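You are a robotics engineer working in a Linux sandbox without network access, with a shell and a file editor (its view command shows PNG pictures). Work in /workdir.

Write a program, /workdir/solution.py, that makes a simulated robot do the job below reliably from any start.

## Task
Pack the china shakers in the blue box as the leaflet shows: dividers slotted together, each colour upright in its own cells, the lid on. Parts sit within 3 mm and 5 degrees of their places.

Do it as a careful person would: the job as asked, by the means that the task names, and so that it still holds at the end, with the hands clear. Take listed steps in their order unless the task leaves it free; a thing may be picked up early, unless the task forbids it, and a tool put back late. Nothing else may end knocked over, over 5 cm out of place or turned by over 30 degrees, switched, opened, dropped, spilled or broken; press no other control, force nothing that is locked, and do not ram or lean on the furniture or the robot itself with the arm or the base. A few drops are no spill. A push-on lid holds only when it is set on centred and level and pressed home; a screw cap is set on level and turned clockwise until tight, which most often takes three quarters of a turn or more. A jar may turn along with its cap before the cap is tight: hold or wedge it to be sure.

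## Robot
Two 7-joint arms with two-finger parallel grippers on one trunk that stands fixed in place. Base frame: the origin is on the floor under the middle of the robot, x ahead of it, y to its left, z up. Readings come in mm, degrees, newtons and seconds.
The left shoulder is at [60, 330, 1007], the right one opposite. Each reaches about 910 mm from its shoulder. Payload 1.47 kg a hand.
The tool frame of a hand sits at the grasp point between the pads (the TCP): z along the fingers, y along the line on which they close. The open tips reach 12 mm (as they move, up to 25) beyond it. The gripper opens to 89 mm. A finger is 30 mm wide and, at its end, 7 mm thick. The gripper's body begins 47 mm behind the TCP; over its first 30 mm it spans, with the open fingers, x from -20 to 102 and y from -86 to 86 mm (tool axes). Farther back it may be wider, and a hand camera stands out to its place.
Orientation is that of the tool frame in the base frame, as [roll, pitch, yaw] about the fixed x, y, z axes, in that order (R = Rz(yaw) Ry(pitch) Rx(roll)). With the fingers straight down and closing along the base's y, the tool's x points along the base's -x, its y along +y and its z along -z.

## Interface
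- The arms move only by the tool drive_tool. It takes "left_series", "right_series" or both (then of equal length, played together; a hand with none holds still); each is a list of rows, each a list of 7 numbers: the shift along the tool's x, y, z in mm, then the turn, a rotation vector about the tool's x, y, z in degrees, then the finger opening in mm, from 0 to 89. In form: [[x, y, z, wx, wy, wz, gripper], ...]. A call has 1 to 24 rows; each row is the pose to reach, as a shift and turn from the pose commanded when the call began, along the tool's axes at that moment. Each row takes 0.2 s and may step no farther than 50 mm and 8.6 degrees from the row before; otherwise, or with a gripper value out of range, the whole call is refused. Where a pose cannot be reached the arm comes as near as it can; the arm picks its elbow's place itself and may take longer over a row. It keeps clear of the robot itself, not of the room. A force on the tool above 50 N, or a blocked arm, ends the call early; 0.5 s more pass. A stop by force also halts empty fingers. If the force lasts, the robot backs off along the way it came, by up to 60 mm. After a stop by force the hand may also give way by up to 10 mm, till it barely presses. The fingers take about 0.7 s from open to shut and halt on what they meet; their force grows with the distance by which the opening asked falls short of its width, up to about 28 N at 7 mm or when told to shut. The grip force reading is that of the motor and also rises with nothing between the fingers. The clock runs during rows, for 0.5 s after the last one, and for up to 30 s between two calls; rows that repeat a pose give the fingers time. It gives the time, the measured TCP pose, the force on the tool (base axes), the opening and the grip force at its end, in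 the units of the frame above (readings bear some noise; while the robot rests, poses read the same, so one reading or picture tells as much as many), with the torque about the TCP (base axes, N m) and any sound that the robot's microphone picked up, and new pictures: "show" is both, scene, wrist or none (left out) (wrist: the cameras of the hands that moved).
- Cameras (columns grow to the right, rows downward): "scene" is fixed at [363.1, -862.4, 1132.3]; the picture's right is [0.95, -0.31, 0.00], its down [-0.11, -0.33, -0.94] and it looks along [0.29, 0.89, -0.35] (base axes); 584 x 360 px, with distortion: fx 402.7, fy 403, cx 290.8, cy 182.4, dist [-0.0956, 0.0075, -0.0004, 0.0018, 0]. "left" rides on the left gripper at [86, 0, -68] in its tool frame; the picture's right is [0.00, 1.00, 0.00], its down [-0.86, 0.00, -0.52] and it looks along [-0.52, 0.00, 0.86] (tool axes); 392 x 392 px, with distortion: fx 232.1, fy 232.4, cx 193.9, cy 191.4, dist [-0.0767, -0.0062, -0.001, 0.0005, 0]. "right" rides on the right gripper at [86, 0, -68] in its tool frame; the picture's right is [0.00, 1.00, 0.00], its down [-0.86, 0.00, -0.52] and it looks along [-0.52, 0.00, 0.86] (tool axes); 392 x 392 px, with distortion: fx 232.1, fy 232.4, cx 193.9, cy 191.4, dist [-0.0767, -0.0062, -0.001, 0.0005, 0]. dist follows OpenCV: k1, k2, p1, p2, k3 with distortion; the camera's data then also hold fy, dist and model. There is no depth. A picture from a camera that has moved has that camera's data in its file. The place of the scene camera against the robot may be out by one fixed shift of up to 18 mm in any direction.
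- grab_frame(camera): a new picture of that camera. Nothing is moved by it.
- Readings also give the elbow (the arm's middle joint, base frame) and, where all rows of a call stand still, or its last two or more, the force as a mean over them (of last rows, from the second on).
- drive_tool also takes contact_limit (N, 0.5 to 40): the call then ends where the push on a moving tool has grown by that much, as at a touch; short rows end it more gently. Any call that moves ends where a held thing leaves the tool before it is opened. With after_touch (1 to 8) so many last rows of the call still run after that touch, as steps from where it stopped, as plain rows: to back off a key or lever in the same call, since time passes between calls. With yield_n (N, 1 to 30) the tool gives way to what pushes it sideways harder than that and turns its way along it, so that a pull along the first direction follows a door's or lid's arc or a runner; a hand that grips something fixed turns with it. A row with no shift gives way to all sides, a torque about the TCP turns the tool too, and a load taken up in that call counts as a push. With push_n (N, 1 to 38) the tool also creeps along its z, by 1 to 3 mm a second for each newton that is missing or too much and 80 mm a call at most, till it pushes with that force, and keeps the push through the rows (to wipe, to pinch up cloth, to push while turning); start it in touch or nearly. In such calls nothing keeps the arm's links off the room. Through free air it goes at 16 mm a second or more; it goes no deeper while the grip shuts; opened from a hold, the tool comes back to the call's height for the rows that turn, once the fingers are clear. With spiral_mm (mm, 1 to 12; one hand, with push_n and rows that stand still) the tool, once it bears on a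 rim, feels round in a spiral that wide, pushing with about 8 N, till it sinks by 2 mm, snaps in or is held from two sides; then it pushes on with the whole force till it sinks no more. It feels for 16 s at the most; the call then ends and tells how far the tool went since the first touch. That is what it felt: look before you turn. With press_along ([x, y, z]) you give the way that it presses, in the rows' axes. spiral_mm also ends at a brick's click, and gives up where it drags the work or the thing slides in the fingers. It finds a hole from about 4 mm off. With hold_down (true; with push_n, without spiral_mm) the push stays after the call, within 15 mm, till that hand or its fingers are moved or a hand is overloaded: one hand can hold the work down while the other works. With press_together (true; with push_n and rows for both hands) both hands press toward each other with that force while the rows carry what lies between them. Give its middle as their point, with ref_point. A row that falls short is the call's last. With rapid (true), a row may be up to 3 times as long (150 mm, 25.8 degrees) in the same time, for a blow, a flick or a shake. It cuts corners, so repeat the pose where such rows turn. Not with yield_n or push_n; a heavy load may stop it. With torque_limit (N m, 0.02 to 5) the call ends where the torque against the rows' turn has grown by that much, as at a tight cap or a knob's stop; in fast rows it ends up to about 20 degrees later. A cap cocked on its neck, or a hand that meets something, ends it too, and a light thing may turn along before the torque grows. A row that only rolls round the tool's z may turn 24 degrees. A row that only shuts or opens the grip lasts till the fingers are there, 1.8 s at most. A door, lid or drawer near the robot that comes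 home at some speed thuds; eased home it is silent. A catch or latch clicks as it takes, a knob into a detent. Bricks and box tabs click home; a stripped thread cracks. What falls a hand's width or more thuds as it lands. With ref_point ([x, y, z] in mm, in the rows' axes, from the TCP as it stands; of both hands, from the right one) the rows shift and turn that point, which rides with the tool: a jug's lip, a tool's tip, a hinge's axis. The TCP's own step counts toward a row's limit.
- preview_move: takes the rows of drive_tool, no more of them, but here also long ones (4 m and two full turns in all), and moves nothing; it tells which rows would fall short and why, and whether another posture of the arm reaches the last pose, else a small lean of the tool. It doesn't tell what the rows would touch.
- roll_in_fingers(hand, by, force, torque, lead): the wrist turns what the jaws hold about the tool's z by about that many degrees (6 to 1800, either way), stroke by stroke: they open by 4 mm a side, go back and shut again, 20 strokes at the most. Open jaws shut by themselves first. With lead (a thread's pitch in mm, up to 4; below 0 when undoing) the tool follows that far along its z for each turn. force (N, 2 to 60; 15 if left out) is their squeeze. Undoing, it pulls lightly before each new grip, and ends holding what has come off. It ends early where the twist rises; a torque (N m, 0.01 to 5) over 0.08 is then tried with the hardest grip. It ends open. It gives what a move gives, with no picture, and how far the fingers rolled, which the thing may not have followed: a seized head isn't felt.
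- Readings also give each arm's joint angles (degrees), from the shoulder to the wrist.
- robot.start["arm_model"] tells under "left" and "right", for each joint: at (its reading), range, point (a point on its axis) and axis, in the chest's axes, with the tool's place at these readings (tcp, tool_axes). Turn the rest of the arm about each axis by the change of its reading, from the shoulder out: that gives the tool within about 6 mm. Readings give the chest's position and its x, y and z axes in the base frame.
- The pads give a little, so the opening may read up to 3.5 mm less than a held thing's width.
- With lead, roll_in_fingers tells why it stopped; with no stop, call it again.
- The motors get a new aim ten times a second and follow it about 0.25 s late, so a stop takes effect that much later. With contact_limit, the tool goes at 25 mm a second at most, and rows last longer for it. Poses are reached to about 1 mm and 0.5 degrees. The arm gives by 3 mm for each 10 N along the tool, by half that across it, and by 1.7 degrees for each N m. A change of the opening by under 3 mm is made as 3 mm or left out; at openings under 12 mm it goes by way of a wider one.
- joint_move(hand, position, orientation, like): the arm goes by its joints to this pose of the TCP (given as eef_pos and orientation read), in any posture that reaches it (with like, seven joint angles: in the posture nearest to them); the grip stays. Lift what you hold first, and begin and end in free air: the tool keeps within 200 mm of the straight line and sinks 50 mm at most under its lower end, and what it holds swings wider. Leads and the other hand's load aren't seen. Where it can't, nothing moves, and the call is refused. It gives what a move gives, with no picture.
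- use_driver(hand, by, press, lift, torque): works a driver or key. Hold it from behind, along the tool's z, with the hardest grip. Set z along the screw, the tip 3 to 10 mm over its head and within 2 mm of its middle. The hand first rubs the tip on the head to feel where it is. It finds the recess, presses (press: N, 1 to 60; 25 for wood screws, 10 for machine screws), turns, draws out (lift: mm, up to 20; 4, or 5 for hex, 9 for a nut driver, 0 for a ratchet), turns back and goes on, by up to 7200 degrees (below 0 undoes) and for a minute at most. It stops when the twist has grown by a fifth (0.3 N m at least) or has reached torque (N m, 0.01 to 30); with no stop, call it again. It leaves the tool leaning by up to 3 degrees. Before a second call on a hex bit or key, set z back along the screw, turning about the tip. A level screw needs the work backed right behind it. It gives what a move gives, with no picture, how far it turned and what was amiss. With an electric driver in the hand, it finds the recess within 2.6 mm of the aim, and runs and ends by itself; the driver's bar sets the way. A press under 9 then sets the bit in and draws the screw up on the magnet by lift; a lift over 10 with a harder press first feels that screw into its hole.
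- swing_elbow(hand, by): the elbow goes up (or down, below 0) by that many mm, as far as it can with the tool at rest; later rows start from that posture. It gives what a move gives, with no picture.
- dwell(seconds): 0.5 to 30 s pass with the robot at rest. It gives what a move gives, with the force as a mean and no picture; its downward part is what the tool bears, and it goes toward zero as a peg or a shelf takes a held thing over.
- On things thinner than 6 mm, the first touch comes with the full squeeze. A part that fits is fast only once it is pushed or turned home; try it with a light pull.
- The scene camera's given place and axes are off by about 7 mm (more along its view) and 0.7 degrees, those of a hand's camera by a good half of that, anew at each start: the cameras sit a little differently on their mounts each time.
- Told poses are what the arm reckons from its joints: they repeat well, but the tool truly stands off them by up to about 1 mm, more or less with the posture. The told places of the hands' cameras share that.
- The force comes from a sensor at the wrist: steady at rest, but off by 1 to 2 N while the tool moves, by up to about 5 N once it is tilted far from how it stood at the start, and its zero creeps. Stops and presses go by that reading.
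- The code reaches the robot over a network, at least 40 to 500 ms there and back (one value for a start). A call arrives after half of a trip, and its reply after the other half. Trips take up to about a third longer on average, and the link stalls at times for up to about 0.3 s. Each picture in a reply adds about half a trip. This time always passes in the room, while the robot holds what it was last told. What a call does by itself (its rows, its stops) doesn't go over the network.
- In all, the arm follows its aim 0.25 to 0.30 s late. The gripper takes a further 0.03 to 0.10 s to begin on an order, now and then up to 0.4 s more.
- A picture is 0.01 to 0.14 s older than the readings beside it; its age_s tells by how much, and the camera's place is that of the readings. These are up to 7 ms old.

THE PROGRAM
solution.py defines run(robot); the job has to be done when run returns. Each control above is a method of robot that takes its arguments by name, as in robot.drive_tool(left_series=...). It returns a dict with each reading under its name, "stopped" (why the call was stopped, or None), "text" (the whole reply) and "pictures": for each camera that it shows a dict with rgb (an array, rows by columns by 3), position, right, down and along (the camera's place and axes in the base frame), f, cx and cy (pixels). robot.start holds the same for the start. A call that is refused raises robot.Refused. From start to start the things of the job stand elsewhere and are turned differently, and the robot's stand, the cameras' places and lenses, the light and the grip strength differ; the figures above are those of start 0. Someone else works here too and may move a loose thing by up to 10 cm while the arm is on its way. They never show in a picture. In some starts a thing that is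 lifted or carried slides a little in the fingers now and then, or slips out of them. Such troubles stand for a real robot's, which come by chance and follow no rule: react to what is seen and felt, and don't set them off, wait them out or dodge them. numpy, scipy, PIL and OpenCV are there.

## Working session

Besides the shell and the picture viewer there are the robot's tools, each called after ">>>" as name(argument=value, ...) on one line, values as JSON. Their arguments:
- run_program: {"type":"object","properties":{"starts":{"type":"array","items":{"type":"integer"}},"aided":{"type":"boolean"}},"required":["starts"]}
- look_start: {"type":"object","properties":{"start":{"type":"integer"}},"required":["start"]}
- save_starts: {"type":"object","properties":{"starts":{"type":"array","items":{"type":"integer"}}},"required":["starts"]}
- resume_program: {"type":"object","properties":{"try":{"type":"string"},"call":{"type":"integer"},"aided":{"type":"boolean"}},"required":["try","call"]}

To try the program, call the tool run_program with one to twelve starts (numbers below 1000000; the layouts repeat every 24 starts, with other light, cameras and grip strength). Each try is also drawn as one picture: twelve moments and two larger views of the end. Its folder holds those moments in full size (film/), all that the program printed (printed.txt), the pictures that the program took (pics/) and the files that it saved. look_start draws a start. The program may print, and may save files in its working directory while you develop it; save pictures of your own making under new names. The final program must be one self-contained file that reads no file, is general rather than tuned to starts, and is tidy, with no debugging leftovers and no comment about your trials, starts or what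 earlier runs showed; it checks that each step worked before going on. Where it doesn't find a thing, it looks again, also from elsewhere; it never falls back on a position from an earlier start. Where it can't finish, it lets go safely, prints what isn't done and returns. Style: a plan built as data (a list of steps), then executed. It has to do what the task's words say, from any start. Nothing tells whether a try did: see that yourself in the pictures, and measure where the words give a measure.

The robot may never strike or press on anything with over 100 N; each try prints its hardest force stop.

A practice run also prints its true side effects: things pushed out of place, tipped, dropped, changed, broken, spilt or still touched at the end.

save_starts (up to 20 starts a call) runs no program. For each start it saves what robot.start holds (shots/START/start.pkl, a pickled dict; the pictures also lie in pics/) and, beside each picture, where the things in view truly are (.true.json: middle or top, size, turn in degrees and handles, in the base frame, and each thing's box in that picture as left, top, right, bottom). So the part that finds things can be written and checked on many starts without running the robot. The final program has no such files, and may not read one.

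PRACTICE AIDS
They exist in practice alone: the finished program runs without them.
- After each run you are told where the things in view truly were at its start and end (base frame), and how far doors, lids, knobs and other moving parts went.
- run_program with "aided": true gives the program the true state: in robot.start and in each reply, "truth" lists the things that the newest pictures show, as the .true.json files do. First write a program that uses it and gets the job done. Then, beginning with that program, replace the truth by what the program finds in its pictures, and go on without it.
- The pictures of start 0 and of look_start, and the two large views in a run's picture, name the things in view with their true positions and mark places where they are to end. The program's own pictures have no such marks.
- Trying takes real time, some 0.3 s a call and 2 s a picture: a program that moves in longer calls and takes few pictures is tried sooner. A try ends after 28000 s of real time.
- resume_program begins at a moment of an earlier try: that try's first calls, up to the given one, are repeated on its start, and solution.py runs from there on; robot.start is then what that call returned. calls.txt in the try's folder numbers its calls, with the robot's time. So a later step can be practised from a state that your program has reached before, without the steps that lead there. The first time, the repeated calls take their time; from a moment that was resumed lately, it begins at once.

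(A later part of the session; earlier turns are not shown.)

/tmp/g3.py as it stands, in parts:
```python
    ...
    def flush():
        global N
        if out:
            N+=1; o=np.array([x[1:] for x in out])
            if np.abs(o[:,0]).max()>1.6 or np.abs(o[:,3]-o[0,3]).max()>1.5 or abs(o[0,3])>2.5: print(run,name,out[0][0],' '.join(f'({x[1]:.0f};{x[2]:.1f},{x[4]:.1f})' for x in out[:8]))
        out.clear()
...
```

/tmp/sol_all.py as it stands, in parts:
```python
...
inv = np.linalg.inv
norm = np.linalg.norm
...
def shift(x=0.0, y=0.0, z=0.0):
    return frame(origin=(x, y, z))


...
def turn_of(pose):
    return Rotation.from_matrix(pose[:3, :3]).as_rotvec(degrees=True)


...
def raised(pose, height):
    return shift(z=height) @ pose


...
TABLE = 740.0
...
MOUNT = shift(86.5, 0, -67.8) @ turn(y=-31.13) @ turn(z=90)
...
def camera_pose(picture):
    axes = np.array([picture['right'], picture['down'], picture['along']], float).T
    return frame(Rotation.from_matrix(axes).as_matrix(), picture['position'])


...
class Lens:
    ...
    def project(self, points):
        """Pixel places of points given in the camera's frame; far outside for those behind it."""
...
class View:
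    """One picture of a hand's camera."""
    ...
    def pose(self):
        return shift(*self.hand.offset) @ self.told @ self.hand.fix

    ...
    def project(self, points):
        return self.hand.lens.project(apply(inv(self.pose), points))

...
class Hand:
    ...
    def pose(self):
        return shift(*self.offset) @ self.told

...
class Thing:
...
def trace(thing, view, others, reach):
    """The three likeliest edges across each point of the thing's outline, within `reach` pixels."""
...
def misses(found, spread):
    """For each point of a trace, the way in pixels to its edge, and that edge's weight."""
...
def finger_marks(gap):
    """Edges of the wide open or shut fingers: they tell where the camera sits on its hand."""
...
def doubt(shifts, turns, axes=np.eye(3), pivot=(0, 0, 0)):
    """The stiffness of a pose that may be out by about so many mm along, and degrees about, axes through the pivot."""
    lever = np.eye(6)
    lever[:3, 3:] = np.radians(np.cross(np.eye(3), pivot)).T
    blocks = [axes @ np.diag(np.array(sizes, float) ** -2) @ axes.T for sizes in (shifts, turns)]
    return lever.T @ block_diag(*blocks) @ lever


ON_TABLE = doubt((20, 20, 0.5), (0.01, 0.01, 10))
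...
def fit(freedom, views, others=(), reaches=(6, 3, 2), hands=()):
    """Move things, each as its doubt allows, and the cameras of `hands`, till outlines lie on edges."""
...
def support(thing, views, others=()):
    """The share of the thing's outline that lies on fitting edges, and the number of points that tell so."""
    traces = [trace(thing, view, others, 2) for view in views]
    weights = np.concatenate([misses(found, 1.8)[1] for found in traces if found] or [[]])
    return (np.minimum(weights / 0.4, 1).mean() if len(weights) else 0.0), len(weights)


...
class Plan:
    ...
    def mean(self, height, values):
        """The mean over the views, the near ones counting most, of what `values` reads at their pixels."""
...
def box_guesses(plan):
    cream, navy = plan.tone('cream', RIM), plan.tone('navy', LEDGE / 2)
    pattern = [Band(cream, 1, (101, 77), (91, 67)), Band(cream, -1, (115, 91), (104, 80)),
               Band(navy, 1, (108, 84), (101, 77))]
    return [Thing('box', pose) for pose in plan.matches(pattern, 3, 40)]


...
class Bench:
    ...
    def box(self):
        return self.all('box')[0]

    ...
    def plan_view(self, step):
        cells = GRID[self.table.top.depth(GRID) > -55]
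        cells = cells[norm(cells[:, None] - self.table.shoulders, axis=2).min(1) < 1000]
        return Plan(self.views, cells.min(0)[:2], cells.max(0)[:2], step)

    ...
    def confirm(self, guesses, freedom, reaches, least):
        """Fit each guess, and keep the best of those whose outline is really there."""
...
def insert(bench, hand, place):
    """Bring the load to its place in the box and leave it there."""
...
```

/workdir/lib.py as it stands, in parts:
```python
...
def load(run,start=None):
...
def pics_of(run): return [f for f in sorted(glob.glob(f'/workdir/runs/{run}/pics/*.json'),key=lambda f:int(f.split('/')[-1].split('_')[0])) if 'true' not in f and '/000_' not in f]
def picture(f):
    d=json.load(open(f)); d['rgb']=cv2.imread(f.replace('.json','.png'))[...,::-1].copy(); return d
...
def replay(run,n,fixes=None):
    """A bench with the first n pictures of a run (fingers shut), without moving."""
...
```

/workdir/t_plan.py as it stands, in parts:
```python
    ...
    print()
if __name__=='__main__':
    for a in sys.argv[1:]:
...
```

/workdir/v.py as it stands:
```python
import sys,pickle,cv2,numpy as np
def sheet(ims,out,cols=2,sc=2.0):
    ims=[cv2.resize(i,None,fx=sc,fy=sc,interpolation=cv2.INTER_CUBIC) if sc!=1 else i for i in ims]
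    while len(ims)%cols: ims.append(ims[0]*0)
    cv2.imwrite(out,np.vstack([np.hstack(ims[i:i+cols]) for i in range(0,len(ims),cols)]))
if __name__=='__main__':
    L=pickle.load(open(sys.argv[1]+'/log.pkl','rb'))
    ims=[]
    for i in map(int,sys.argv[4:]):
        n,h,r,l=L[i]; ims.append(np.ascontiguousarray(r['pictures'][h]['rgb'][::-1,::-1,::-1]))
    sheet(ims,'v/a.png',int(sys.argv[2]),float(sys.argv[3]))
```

View /workdir/v/a.png

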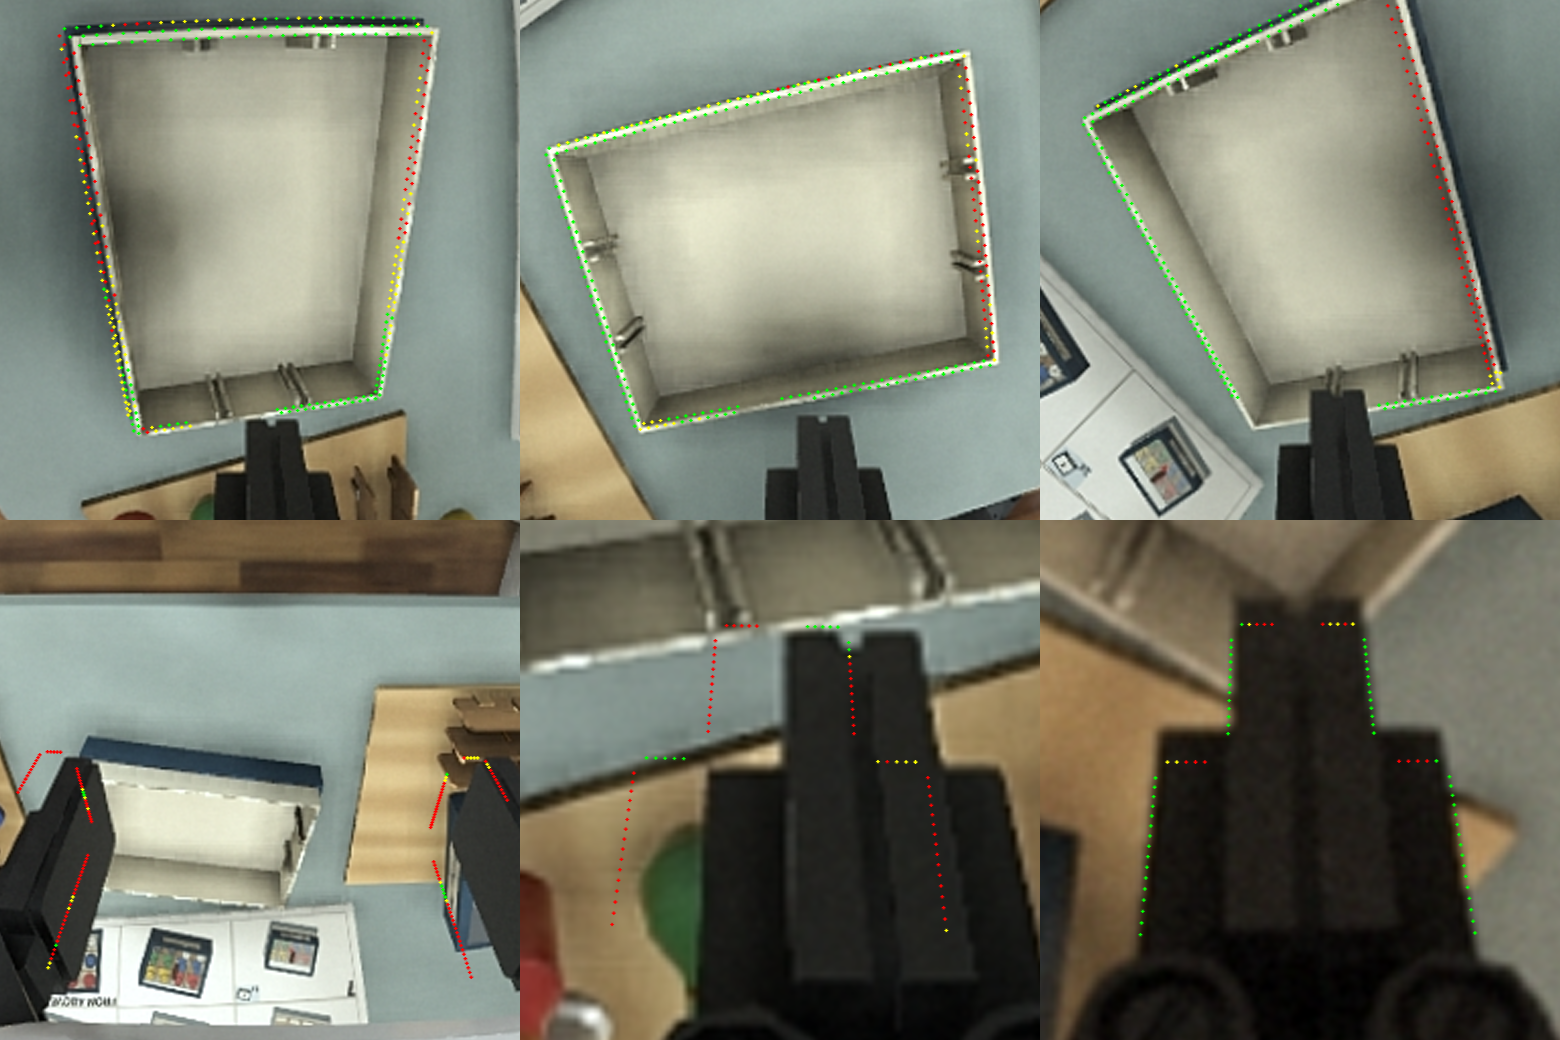

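```bash
cd /workdir; export OMP_NUM_THREADS=1 OPENBLAS_NUM_THREADS=1; ls runs | grep -E "^0(1[89]|2[0-8])_" | wc -l; cat > /tmp/c1.py <<'EOF'
import os,sys,re; sys.path.insert(0,'/workdir')
import lib
from lib import *
def setup(run):
    f=f'/tmp/cs_{run}.pkl'
    P=pics_of(run); z=[(camera_pose(json.load(open(p)))@inv(MOUNT))[2,3] for p in P[:40]]
    n=next(k for k,x in enumerate(z) if abs(x-1030)>4)
    b=replay(run,n)
    if os.path.exists(f): b.things=[Thing('box',pickle.load(open(f,'rb')))]
    else:
        b.confirm(box_guesses(b.plan_view(4.0)), ON_TABLE, (10, 6, 3, 2), 0.25); pickle.dump(b.box.pose,open(f,'wb'))
    close=[]
    for p in P[n:n+6]:
        h=b.hands['right' in p.split('/')[-1]]; h.gap=0.0; v=View(h,picture(p))
        if norm(v.project(b.box.middle)-(194,145))>45: break
        close.append(v)
    b.views+=close
    views=[v for v in b.views if v.gap>88 or norm(v.eye-b.box.middle)<450 or v in close]
    b.box.pose=raised(b.box.pose,TABLE-b.box.pose[2,3])
    return b,views,close
def fsup(v):
    f=trace(Thing('fingers',v.tool,finger_marks(v.gap)),v,None,2)
    return np.minimum(misses(f,1.8)[1]/0.4,1).mean()
def report(tag,b,views,close):
    out=tag+' '
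    for h in b.hands:
        vs=[v for v in views if v.hand is h]; cs=[v for v in close if v.hand is h]
        out+=f"{h.side[0]} {np.r_[h.offset,h.fix[:3,3],turn_of(h.fix)].round(1)} box {np.mean([support(b.box,[v])[0] for v in cs] or [0]):.2f} shut {np.mean([fsup(v) for v in vs if v.gap<5] or [0]):.2f} open {fsup(vs[0]):.2f} | "
    return ' '.join(out.split())
def state(b): return np.array([np.r_[h.offset,h.fix[:3,3],turn_of(h.fix)] for h in b.hands])
BOXD=doubt((20, 20, 0.01), (0.1, 0.1, 10))
if __name__=='__main__':
  for run in sys.argv[1:]:
    try: b,views,close=setup(run)
    except Exception as e: print(run,'skip',repr(e)); continue
    p0=b.box.pose
    fit({b.box:BOXD},views,(),(12,8,5,3,2),b.hands); A=state(b); ra=report('old',b,views,close)
    b.box.pose=p0; t0=time.time()
    for h in b.hands:
        h.offset=np.zeros(3); vs=[v for v in views if v.hand is h and v.gap<1][-3:]
        def merit(fix):
            h.fix=fix
            return sum(fsup(v) for v in vs)
        h.fix=max((shift(x,y) for x,y in itertools.product(range(-11,12),repeat=2)),key=merit)
    init=[h.fix[:2,3].tolist() for h in b.hands]
    fit({b.box:BOXD},views,(),(12,8,5,3,2),b.hands); B=state(b); rb=report('new',b,views,close)
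    d=np.abs(A-B).max()
    print(run,len(close),'diff %.1f'%d,init,'%.0fs'%(time.time()-t0)); print('   ',ra)
    if d>.3: print('   ',rb)
    sys.stdout.flush()
EOF
python3 /tmp/c1.py 028_start126 027_start84 028_start113
```

```text
68
028_start126 6 diff 8.4 [[-8.0, 0.0], [-2.0, 1.0]] 9s
    old l [ 0.5 -0.5 1.4 -0. -0.2 -4.3 0.3 -1.3 -0.6] box 0.69 shut 0.18 open 0.18 | r [-0.5 0.4 4.2 -2.8 -2.4 -2.5 -0.1 0.2 0.1] box 0.96 shut 0.81 open 0.62 |
    new l [ 0.5 -0.4 0.9 -8.5 -1.8 -3.1 0. -0.1 -0.2] box 0.94 shut 0.84 open 0.82 | r [-0.5 0.4 3.6 -3. -2.2 -3.1 -0.1 0.2 0.1] box 0.96 shut 0.80 open 0.62 |
027_start84 6 diff 2.7 [[6.0, 5.0], [-1.0, 1.0]] 8s
    old l [ 1.2 -0.3 0.2 2.6 3.4 -2.6 -0.7 0.9 0.4] box 0.96 shut 0.30 open 0.14 | r [-1.1 0.3 2.9 -1.1 0.1 4.1 0.1 0.3 0.1] box 0.96 shut 0.80 open 0.64 |
    new l [ 0.7 -0.4 2. 5.1 3. -1.3 -0.6 0.5 0.2] box 0.95 shut 0.94 open 0.82 | r [-0.7 0.4 0.2 -1.2 1.4 1.6 0.1 0.3 0.1] box 0.96 shut 0.99 open 0.98 |
028_start113 6 diff 2.7 [[0.0, -3.0], [-1.0, -1.0]] 9s
    old l [-0.8 -0.1 -0. -0.8 -3. -1.5 0.1 0.2 -0.3] box 0.91 shut 0.99 open 0.96 | r [ 0.8 0.1 2.7 -1.3 -1.4 4.9 -0.1 0.1 -0.1] box 0.90 shut 0.78 open 0.62 |
    new l [-1.2 -0.2 1.4 -0.6 -3.6 -0.3 0.1 0.2 -0.3] box 0.91 shut 0.85 open 0.91 | r [ 1.2 0.2 -0. -1.7 0.1 2.4 -0. 0.2 -0.2] box 0.90 shut 0.99 open 1.00 |
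```

```bash
cd /workdir; export OMP_NUM_THREADS=1 OPENBLAS_NUM_THREADS=1; cat > /tmp/c2.py <<'EOF'
import sys; sys.path.insert(0,'/tmp')
from c1 import *
def find_mount(hand,views):
    def tried(start):
        hand.fix=shift(*start)
        fit({},views,(),(5,3,2),[hand])
        return sum(fsup(v) for v in views),hand.fix
    R=sorted(map(tried,itertools.product(range(-8,9,4),repeat=3)),key=lambda o:-o[0]); hand.fix=R[0][1]
    same=[norm(r[1][:3,3]-hand.fix[:3,3])<1 for r in R]
    return round(R[0][0]/len(views),2),sum(same),round(next(r[0] for r,s in zip(R,same) if not s)/len(views),2),hand.fix[:3,3].round(1)
for run in sys.argv[1:]:
    try: b,views,close=setup(run)
    except Exception as e: print(run,'skip',repr(e)); continue
    p0=b.box.pose
    fit({b.box:BOXD},views,(),(12,8,5,3,2),b.hands); A=state(b); ra=report('old',b,views,close)
    b.box.pose=p0; t0=time.time(); info=[]
    for h in b.hands:
        h.offset=np.zeros(3); vs=[v for v in b.views if v.hand is h]
        info.append(find_mount(h,vs[:1]+vs[1:][-3:]))
    fit({b.box:BOXD},views,(),(12,8,5,3))
    fit({b.box:BOXD},views,(),(4,3,2),b.hands); B=state(b); rb=report('new',b,views,close)
    d=np.abs(A-B).max()
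    print(run,len(close),'diff %.1f'%d,' '.join(str(x) for i in info for x in i),'%.0fs'%(time.time()-t0))
    if d>.5: print('   ',ra)
    print('   ',rb)
    sys.stdout.flush()
EOF
R=$(ls runs | grep -E "^02[578]_"); (python3 /tmp/c2.py $(echo "$R" | sed -n '1~2p') > /tmp/o1 2>&1 & python3 /tmp/c2.py $(echo "$R" | sed -n '2~2p') > /tmp/o2 2>&1; wait); cat /tmp/o1 /tmp/o2
```

```text
025_start72 6 diff 2.2 1.0 9 0.8 [-2.   4.3  6.1] 0.99 12 0.69 [ 1.1 -1.1 -3.1] 17s
    old l [ 0.1 0.5 2.5 -2.8 4.1 7.6 -0.5 0. -0.3] box 0.90 shut 1.00 open 0.94 | r [-0.1 -0.5 -0.2 1. -1.1 -3.5 0. 0.1 0.4] box 0.96 shut 0.98 open 1.00 |
    new l [ 0.3 0.6 2.5 -2.6 4.5 7.6 -0.5 -0. -0.4] box 0.90 shut 1.00 open 0.80 | r [-0.3 -0.6 2. 0.9 -2.2 -1.4 0.1 0.2 0.3] box 0.96 shut 0.78 open 0.77 |
025_start78 6 diff 2.2 0.98 11 0.93 [ 2.5  1.1 -2.6] 0.98 12 0.71 [ 0.8  2.  -0. ] 18s
    old l [ 0.5 -0.1 0.5 3.8 2.1 -3. -0. 0.2 0.1] box 0.90 shut 0.93 open 0.95 | r [-0.5 0.1 2. 1.5 0.9 2. -0.1 -0.1 0.1] box 0.97 shut 0.75 open 0.66 |
    new l [ 0.1 -0.2 1.6 3.8 1.3 -2. -0.1 0.2 0.1] box 0.89 shut 0.96 open 0.88 | r [-0.1 0.2 -0.3 1.4 2.2 -0. -0.1 -0.1 0.1] box 0.97 shut 0.98 open 0.99 |
025_start86 6 diff 2.4 1.0 16 0.75 [ 0.5 -3.3 -8.6] 0.99 11 0.74 [ 1.1 -2.3 -5.7] 16s
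    old l [ -0.6 -0.3 -2.6 0.6 -2.2 -11.5 -0.1 0.6 -0.2] box 0.93 shut 0.69 open 0.60 | r [ 0.6 0.3 1.4 1.4 -3. -5.4 -0.2 -0.3 0.5] box 0.90 shut 0.99 open 1.00 |
    new l [-0.7 -0.1 -0.3 0.7 -3.6 -9.4 -0.1 0.5 -0.1] box 0.93 shut 0.84 open 0.86 | r [ 0.7 0.1 3.4 1.4 -4.2 -3.6 -0.2 -0.3 0.6] box 0.90 shut 0.77 open 0.75 |
025_start93 6 diff 3.1 1.0 12 0.99 [-1.3 -3.4 -5.2] 1.0 9 0.77 [-2.  -0.3  6.1] 16s
    old l [ 0.9 -0.4 -0.6 -2. -4. -5.8 -0.1 0.5 0.3] box 0.95 shut 0.90 open 0.93 | r [-1. 0.4 2.8 -2.8 -2.4 9. -0.1 -0.1 0.1] box 0.95 shut 0.78 open 0.66 |
    new l [ 0.5 -0.5 0.7 -1.9 -4.4 -4.7 -0.1 0.5 0.3] box 0.96 shut 0.98 open 1.00 | r [-0.5 0.5 -0.2 -2.8 -0.7 6.3 -0.1 -0.1 0.1] box 0.95 shut 0.99 open 1.00 |
027_start101 6 diff 1.5 0.97 16 0.75 [-1.9 -2.  -0. ] 1.0 15 0.73 [ 0.9 -1.2 -0.5] 15s
    old l [ 0.1 0.4 1.7 -2.5 -4.1 1.8 0. 0.2 0.2] box 0.96 shut 0.79 open 0.78 | r [-0.1 -0.4 2. 1.1 -2.7 1.6 -0.1 0.1 -0.2] box 0.95 shut 0.77 open 0.65 |
    new l [ 0.2 0.4 0.2 -2.4 -3.1 0.5 0.1 0.2 0.2] box 0.96 shut 0.97 open 0.91 | r [-0.2 -0.4 1.7 1. -2.4 1.3 -0.1 0.1 -0.2] box 0.95 shut 0.80 open 0.78 |
027_start104 6 diff 2.0 0.97 15 0.74 [ 0.6 -2.  -5. ] 1.0 13 0.73 [0.3 1.6 1.4] 15s
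    old l [-0.5 0.1 -1.2 1.8 -1.3 -6.8 -0. -0.1 -0.2] box 0.97 shut 0.77 open 0.77 | r [ 0.5 -0.1 1.4 0.1 1.8 2.2 0.3 0.1 -0.1] box 0.88 shut 0.92 open 0.90 |
    new l [-0.8 -0. -0.8 1.6 -1.4 -6.5 0. -0. -0.2] box 0.97 shut 0.79 open 0.83 | r [ 0.8 0. -0.7 0.1 2.5 0.3 0.2 0.1 0. ] box 0.89 shut 0.98 open 1.00 |
027_start106 6 diff 4.6 0.96 13 0.7 [ 0.5 -2.4  0.4] 0.99 15 0.93 [-3.6  1.8  0.4] 17s
    old l [ 0.2 -0.5 -0. 0.9 -3.9 0.9 -0.3 0.1 0.2] box 0.98 shut 0.99 open 0.92 | r [-0.3 0.5 2.2 -5.1 -0.2 2.4 -0.2 -0.2 -0.2] box 0.89 shut 0.77 open 0.55 |
    new l [-0.2 -0.7 0.4 0.7 -4.2 1.3 -0.3 0.2 0.2] box 0.98 shut 0.99 open 0.91 | r [ 0.2 0.7 -2.4 -5.1 3.1 -1.6 0. -0.2 -0.2] box 0.89 shut 0.72 open 0.69 |
027_start109 6 diff 1.1 0.98 15 0.77 [1.5 1.7 2. ] 1.0 12 0.7 [-0.1  1.6  4.9] 18s
    old l [ 0. -0.6 -0. 2.2 2.6 1.4 0.2 -0.3 -0.1] box 0.91 shut 0.96 open 0.95 | r [-0. 0.6 -1.8 -0.4 2.6 2.6 -0. 0.3 -0. ] box 0.98 shut 0.74 open 0.62 |
    new l [-0.1 -0.5 1.1 2.2 1.7 2.4 0.1 -0.3 -0.1] box 0.91 shut 0.99 open 0.93 | r [ 0.1 0.5 -1.1 -0.3 2.3 3.2 0. 0.3 -0. ] box 0.98 shut 0.75 open 0.62 |
027_start84 6 diff 2.5 0.97 2 0.96 [ 3.9  4.2 -2.6] 0.98 11 0.75 [-0.5  1.3  1.5] 17s
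    old l [ 1.2 -0.3 0.2 2.6 3.4 -2.6 -0.7 0.9 0.4] box 0.96 shut 0.30 open 0.14 | r [-1.1 0.3 2.9 -1.1 0.1 4.1 0.1 0.3 0.1] box 0.96 shut 0.80 open 0.64 |
    new l [ 0.9 -0.4 0.6 5. 3.5 -2.4 -0.6 0.5 0.2] box 0.94 shut 0.98 open 0.91 | r [-0.9 0.4 1.5 -1.2 1. 2.9 0.1 0.3 0.1] box 0.96 shut 0.84 open 0.84 |
027_start98 3 diff 2.1 0.99 10 0.76 [ 0.2  0.1 -1.5] 1.0 8 0.76 [-0.6 -0.7  3.9] 12s
    old l [-0.3 0.4 -1.2 0. 0.4 -2.9 -0.6 0.4 -0.1] box 0.98 shut 0.80 open 0.83 | r [ 0.3 -0.4 -0.1 -0.1 -0.8 4. -0.3 -0.2 0.6] box 0.00 shut 0.00 open 1.00 |
    new l [-0.4 0.3 0.9 0. -0.6 -0.9 -0.6 0.4 -0.2] box 0.98 shut 0.99 open 0.97 | r [ 0.4 -0.3 0.1 -0.1 -1.2 4.1 -0.3 -0.2 0.6] box 0.00 shut 0.00 open 1.00 |
028_start114 6 diff 4.4 0.98 12 0.72 [ 0.6 -2.  -2.2] 0.99 11 0.76 [-2.8 -0.7 -0.5] 16s
    old l [-0.2 -0. -1.8 1.4 -2.1 -3.9 -0.3 0.1 0.3] box 0.90 shut 0.73 open 0.71 | r [ 0.2 0. 3. -4. -2.3 2.5 -0.2 0.3 -0.2] box 0.94 shut 0.75 open 0.63 |
    new l [-0.6 -0.2 -1.5 1. -1.8 -3.5 -0.2 0.2 0.3] box 0.91 shut 0.74 open 0.75 | r [ 0.6 0.2 -1.4 -4.1 -0.2 -1.3 -0.2 0.3 -0.2] box 0.94 shut 0.78 open 0.82 |
028_start118 6 diff 2.4 0.97 10 0.86 [ 1.4  0.3 -2.3] 0.97 8 0.97 [ 2.6 -0.8  4.6] 15s
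    old l [-0.1 -1.2 -1.3 1.8 1.9 -3.6 0.4 0.6 -0.6] box 0.99 shut 0.76 open 0.81 | r [ 0.1 1.2 1.9 3.4 -2.5 6.7 0.2 -0.2 -0. ] box 0.97 shut 0.74 open 0.62 |
    new l [-0.5 -1.2 1.1 1.8 0.5 -1.5 0.3 0.6 -0.6] box 0.99 shut 0.96 open 0.84 | r [ 0.5 1.2 0.4 3.4 -1.8 5.3 0.2 -0.2 -0. ] box 0.97 shut 0.93 open 0.92 |
028_start120 6 diff 5.3 0.99 10 0.8 [ 0.1 -1.   1.2] 1.0 14 0.72 [1.1 0.5 4.3] 15s
    old l [-0.9 0.4 3.9 0.5 -3.1 4.2 0.1 -0.3 0.4] box 0.89 shut 0.80 open 0.63 | r [ 0.9 -0.4 -0.4 1.3 1.1 3.5 0.2 0.2 0.3] box 0.99 shut 0.92 open 0.96 |
    new l [-0.2 0.3 -1.4 0.5 0. -0.5 0.2 -0.3 0.3] box 0.89 shut 0.76 open 0.70 | r [ 0.2 -0.3 1.4 1.3 0.1 5.1 0.2 0.3 0.2] box 0.96 shut 0.95 open 1.00 |
028_start126 6 diff 8.4 0.98 7 0.76 [-6.1 -1.3 -3.4] 0.99 15 0.76 [-2.3 -0.6 -5.7] 16s
    old l [ 0.5 -0.5 1.4 -0. -0.2 -4.3 0.3 -1.3 -0.6] box 0.69 shut 0.18 open 0.18 | r [-0.5 0.4 4.2 -2.8 -2.4 -2.5 -0.1 0.2 0.1] box 0.96 shut 0.81 open 0.62 |
    new l [ 0.5 -0.4 0.3 -8.5 -1.2 -3.7 0.1 -0.1 -0.2] box 0.94 shut 0.95 open 0.87 | r [-0.5 0.5 2.9 -3. -1.5 -3.6 -0.1 0.3 0.1] box 0.96 shut 0.76 open 0.65 |
028_start140 6 diff 4.2 0.94 7 0.74 [ 1.6 -0.1  2.1] 1.0 11 0.71 [0.1 2.8 7.5] 17s
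    old l [ 0.7 1.1 -1.2 2.4 0.5 0.7 -0.2 0.1 -0.1] box 0.95 shut 0.77 open 0.71 | r [-0.7 -1.1 4.4 0.1 1. 11. 0.1 -0.1 0. ] box 0.72 shut 0.76 open 0.69 |
    new l [ 0.3 0.8 -0.9 2.3 0.2 1. -0.2 0.1 -0.1] box 0.95 shut 0.86 open 0.79 | r [-0.3 -0.8 0.2 0.1 3.6 7.3 0.2 -0.1 -0. ] box 0.74 shut 0.99 open 1.00 |
025_start75 6 diff 1.5 0.97 7 0.65 [-0.  -4.3  0.6] 1.0 13 0.95 [ 1.   2.5 -8.3] 17s
    old l [ 1.1 -0.2 -0.9 -0.2 -5.2 0.1 -0. 0.5 -0. ] box 0.93 shut 0.93 open 0.87 | r [-1.1 0.2 3.4 1.3 2.2 -5.8 0.2 0.1 -0.1] box 1.00 shut 0.79 open 0.62 |
    new l [ 0.9 -0.3 -0.2 0.1 -5.3 0.7 0. 0.5 0. ] box 0.93 shut 0.96 open 0.99 | r [-0.9 0.2 1.9 1.3 3.2 -7.2 0.3 0.1 -0.2] box 1.00 shut 0.91 open 0.80 |
025_start84 6 diff 2.3 0.97 10 0.76 [ 3.8  3.1 -2.1] 0.98 10 0.83 [-0.6  1.3  1.7] 18s
    old l [ 1.1 -0.3 0.6 2.8 3.4 -2.1 -0.6 0.9 0.4] box 0.95 shut 0.29 open 0.12 | r [-1.1 0.3 2.9 -1.1 0.1 4.1 0.1 0.3 0.1] box 0.96 shut 0.80 open 0.64 |
    new l [ 0.8 -0.3 1.2 5.1 3.3 -1.9 -0.6 0.5 0.3] box 0.94 shut 0.98 open 0.90 | r [-0.8 0.3 1.8 -1.3 0.9 3.2 0.1 0.3 0. ] box 0.96 shut 0.80 open 0.77 |
025_start92 6 diff 1.5 0.99 10 0.75 [ 0.5 -3.6  0.7] 1.0 10 0.91 [-2.3 -1.4  1.5] 15s
    old l [-1.3 -0.5 0.8 0.8 -4.7 1.8 -0.2 0.1 0.5] box 0.96 shut 0.92 open 0.98 | r [ 1.3 0.5 1.8 -3.5 -2.4 2.6 -0.2 0.2 -0.1] box 0.88 shut 0.93 open 0.95 |
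    new l [-1.1 -0.5 -0.7 0.6 -4.2 0.4 -0.2 0.1 0.5] box 0.96 shut 0.98 open 0.97 | r [ 1.1 0.5 2.5 -3.5 -2.7 3.2 -0.2 0.2 -0.1] box 0.88 shut 0.81 open 0.82 |
027_start100 6 diff 1.5 0.96 10 0.85 [ 1.6  0.2 -3.1] 0.98 9 0.91 [0.4 0.4 9.4] 15s
    old l [-0.2 -0.8 -0.3 2.3 1.2 -4.1 -0.1 0.2 -0.1] box 0.98 shut 0.78 open 0.74 | r [ 0.2 0.8 -0.2 0.2 -0.1 9.2 -0.1 0.4 -0.3] box 0.91 shut 0.96 open 1.00 |
    new l [-0.4 -0.9 -0.1 2.2 1.2 -3.9 -0.1 0.2 -0.1] box 0.98 shut 0.80 open 0.78 | r [ 0.4 0.9 -1.7 0.2 0.5 7.8 -0.2 0.4 -0.2] box 0.91 shut 0.75 open 0.62 |
027_start103 6 diff 0.8 0.97 2 0.97 [-1.6 -6.4 -5.1] 1.0 14 0.94 [1.5 2.8 3.1] 16s
    old l [-0.4 0.1 1.9 -1.6 -7.1 -3.7 0.1 -0.1 -0.2] box 0.93 shut 0.84 open 0.88 | r [ 0.4 -0.1 -1.6 1.6 4.3 1. -0.1 0.2 -0.3] box 0.91 shut 0.73 open 0.65 |
    new l [-0.3 0.1 1.1 -1.6 -6.7 -4.4 0.1 -0.1 -0.2] box 0.94 shut 0.90 open 0.99 | r [ 0.3 -0.1 -1.4 1.7 4.3 1.2 -0.1 0.2 -0.2] box 0.91 shut 0.73 open 0.69 |
027_start105 6 diff 2.2 0.96 8 0.91 [-0.9  1.2  2.4] 0.98 9 0.75 [2.1 2.4 3.3] 14s
    old l [ 0.1 0.5 2.8 -1.1 -0.3 4.5 -0.2 0.1 0.2] box 0.95 shut 0.73 open 0.61 | r [-0.1 -0.5 -1.3 3.1 3.7 2.1 -0.6 -0.2 0.1] box 0.92 shut 0.73 open 0.77 |
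    new l [ 0.3 0.4 0.6 -1. 1.1 2.5 -0.2 0.1 0.2] box 0.95 shut 0.93 open 0.94 | r [-0.3 -0.4 -1.6 3. 3.7 1.9 -0.6 -0.2 0.1] box 0.92 shut 0.72 open 0.71 |
027_start107 6 diff 2.8 0.96 11 0.71 [-0.2  3.2  0.9] 0.97 11 0.72 [-0.5  1.8  2.7] 17s
    old l [ 0.9 0.4 2.6 -0.3 3.5 1.3 -0.2 0.3 -0.1] box 0.93 shut 0.97 open 0.88 | r [-0.9 -0.4 1.9 -1.1 0.9 3.8 0.1 0.3 -0.1] box 0.92 shut 0.81 open 0.81 |
    new l [ 0.7 0.2 2.9 -0.4 3.3 1.7 -0.2 0.3 -0.1] box 0.96 shut 0.91 open 0.81 | r [-0.7 -0.2 -0.9 -1. 2.4 1.4 0.1 0.2 -0.1] box 0.92 shut 0.77 open 0.78 |
027_start111 6 diff 3.8 0.99 3 0.62 [ 1.2  0.2 13. ] 0.99 10 0.78 [-3.1 -1.9  1.6] 18s
    old l [-0.6 0.7 4.6 2. -3.3 16.9 0. 0.3 -0.4] box 0.87 shut 0.76 open 0.64 | r [ 0.6 -0.7 2.2 -4.4 -2.7 3.7 0.2 0.1 -0.3] box 0.95 shut 0.79 open 0.62 |
    new l [-0.7 0.3 1. 1.8 -0.8 13.7 0.2 0.3 -0.5] box 0.87 shut 0.96 open 0.98 | r [ 0.7 -0.3 -1.5 -4.4 -0.9 0.2 0.2 0.2 -0.3] box 0.95 shut 0.81 open 0.78 |
027_start97 6 diff 1.4 0.96 11 0.67 [-1.9  0.8  5.4] 0.99 17 0.78 [1.4 1.  1.7] 17s
    old l [ 0.5 0.2 -0.8 -2.2 2.7 3.7 0.5 -0.5 0.4] box 0.99 shut 0.75 open 0.69 | r [-0.5 -0.2 2.7 1.7 -0.2 3.5 -0.4 0. -0.4] box 0.95 shut 0.75 open 0.73 |
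    new l [ 0.3 0.1 -0.5 -2.3 2.3 3.9 0.4 -0.5 0.4] box 0.99 shut 0.78 open 0.77 | r [-0.3 -0.1 1.3 1.6 0.5 2.3 -0.5 0. -0.3] box 0.95 shut 0.97 open 1.00 |
028_start113 6 diff 4.3 0.99 9 0.75 [-0.5 -2.4 -1.7] 1.0 11 0.79 [-0.8  0.2  2.8] 17s
    old l [-0.8 -0.1 -0. -0.8 -3. -1.5 0.1 0.2 -0.3] box 0.91 shut 0.99 open 0.96 | r [ 0.8 0.1 2.7 -1.3 -1.4 4.9 -0.1 0.1 -0.1] box 0.90 shut 0.78 open 0.62 |
    new l [-1.2 -0.3 0.3 -0.8 -3. -1.2 0.1 0.2 -0.3] box 0.91 shut 0.98 open 0.96 | r [ 1.2 0.3 -1.6 -1.5 0.7 0.9 -0.1 0.1 -0.1] box 0.90 shut 0.77 open 0.62 |
028_start115 6 diff 1.0 0.97 13 0.76 [ 0.   2.1 -0.5] 0.97 14 0.79 [-0.8  2.6  3.4] 15s
    old l [ 0.6 0.1 -0.1 -0.2 2. -1. -0.2 0.2 -0.1] box 0.94 shut 0.97 open 0.91 | r [-0.6 -0.1 -0.1 -1.5 2.9 3.2 -0.3 0.1 0.1] box 0.96 shut 0.94 open 0.99 |
    new l [ 0.6 0. -0.3 -0. 2.1 -1.2 -0.2 0.1 -0.1] box 0.94 shut 0.94 open 0.90 | r [-0.6 -0. -1.1 -1.5 3.6 2.3 -0.3 0.1 0.1] box 0.96 shut 0.74 open 0.77 |
028_start119 6 diff 2.9 0.96 8 0.92 [3.3 0.3 6.1] 1.0 10 0.88 [3.3 2.8 8.1] 15s
    old l [ 1. -0.2 -0.6 4.1 0.5 5.3 0.1 0.4 -0. ] box 0.94 shut 0.90 open 0.87 | r [-1. 0.2 2.6 4.9 2.3 10.2 0.1 0.1 -0.1] box 0.91 shut 0.71 open 0.62 |
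    new l [ 0.9 -0.4 -1.4 4.1 0.8 4.6 0.1 0.3 -0. ] box 0.94 shut 0.74 open 0.72 | r [-0.9 0.4 -0.3 4.8 4.2 7.6 0.2 0.2 -0.2] box 0.91 shut 0.78 open 0.96 |
028_start123 6 diff 0.4 0.99 8 0.78 [ 2.1  1.  -4.5] 0.99 19 0.99 [ 1.2 -2.2  1.4] 14s
    new l [ 0.8 -1.2 -0.6 2.8 2.8 -6.6 0.1 0.2 0.2] box 0.95 shut 0.82 open 0.84 | r [-0.8 1.2 -0.5 1.7 -2.4 1.1 0.2 0.4 0.2] box 0.95 shut 0.93 open 0.93 |
028_start134 6 diff 1.4 0.98 14 0.75 [-1.1  2.1  5.3] 0.99 10 0.92 [ 3.  -1.5  1.2] 15s
    old l [ 0.7 -0.4 -0.3 -2.2 2.5 5.2 -0. 0.1 -0.1] box 0.94 shut 0.96 open 0.99 | r [-0.7 0.4 0.1 3.7 -3.2 2.3 -0.7 0.5 -0.1] box 0.94 shut 0.97 open 1.00 |
    new l [ 0.7 -0.5 -1.1 -2.1 2.8 4.5 -0. 0.1 -0.1] box 0.94 shut 0.91 open 0.91 | r [-0.7 0.5 -1.3 3.7 -2.3 1.1 -0.7 0.5 -0.1] box 0.94 shut 0.84 open 0.87 |
028_start141 6 diff 5.0 0.97 14 0.8 [3.8 2.2 0.8] 0.96 8 0.9 [-1.3  1.2  7.4] 17s
    old l [-0. 0.4 0.6 3.1 2.8 1.3 -0.3 0.9 0.4] box 0.96 shut 0.27 open 0.16 | r [-0. -0.4 -2.7 -1.9 2.5 5. 0.1 0.4 0.5] box 0.92 shut 0.70 open 0.62 |
    new l [ 0.4 0.6 0.2 5.3 2.7 0.6 -0.4 0.6 0.1] box 0.93 shut 0.95 open 0.94 | r [-0.4 -0.6 2.3 -1.9 -0. 9.5 0.2 0.4 0.4] box 0.92 shut 0.72 open 0.63 |
```

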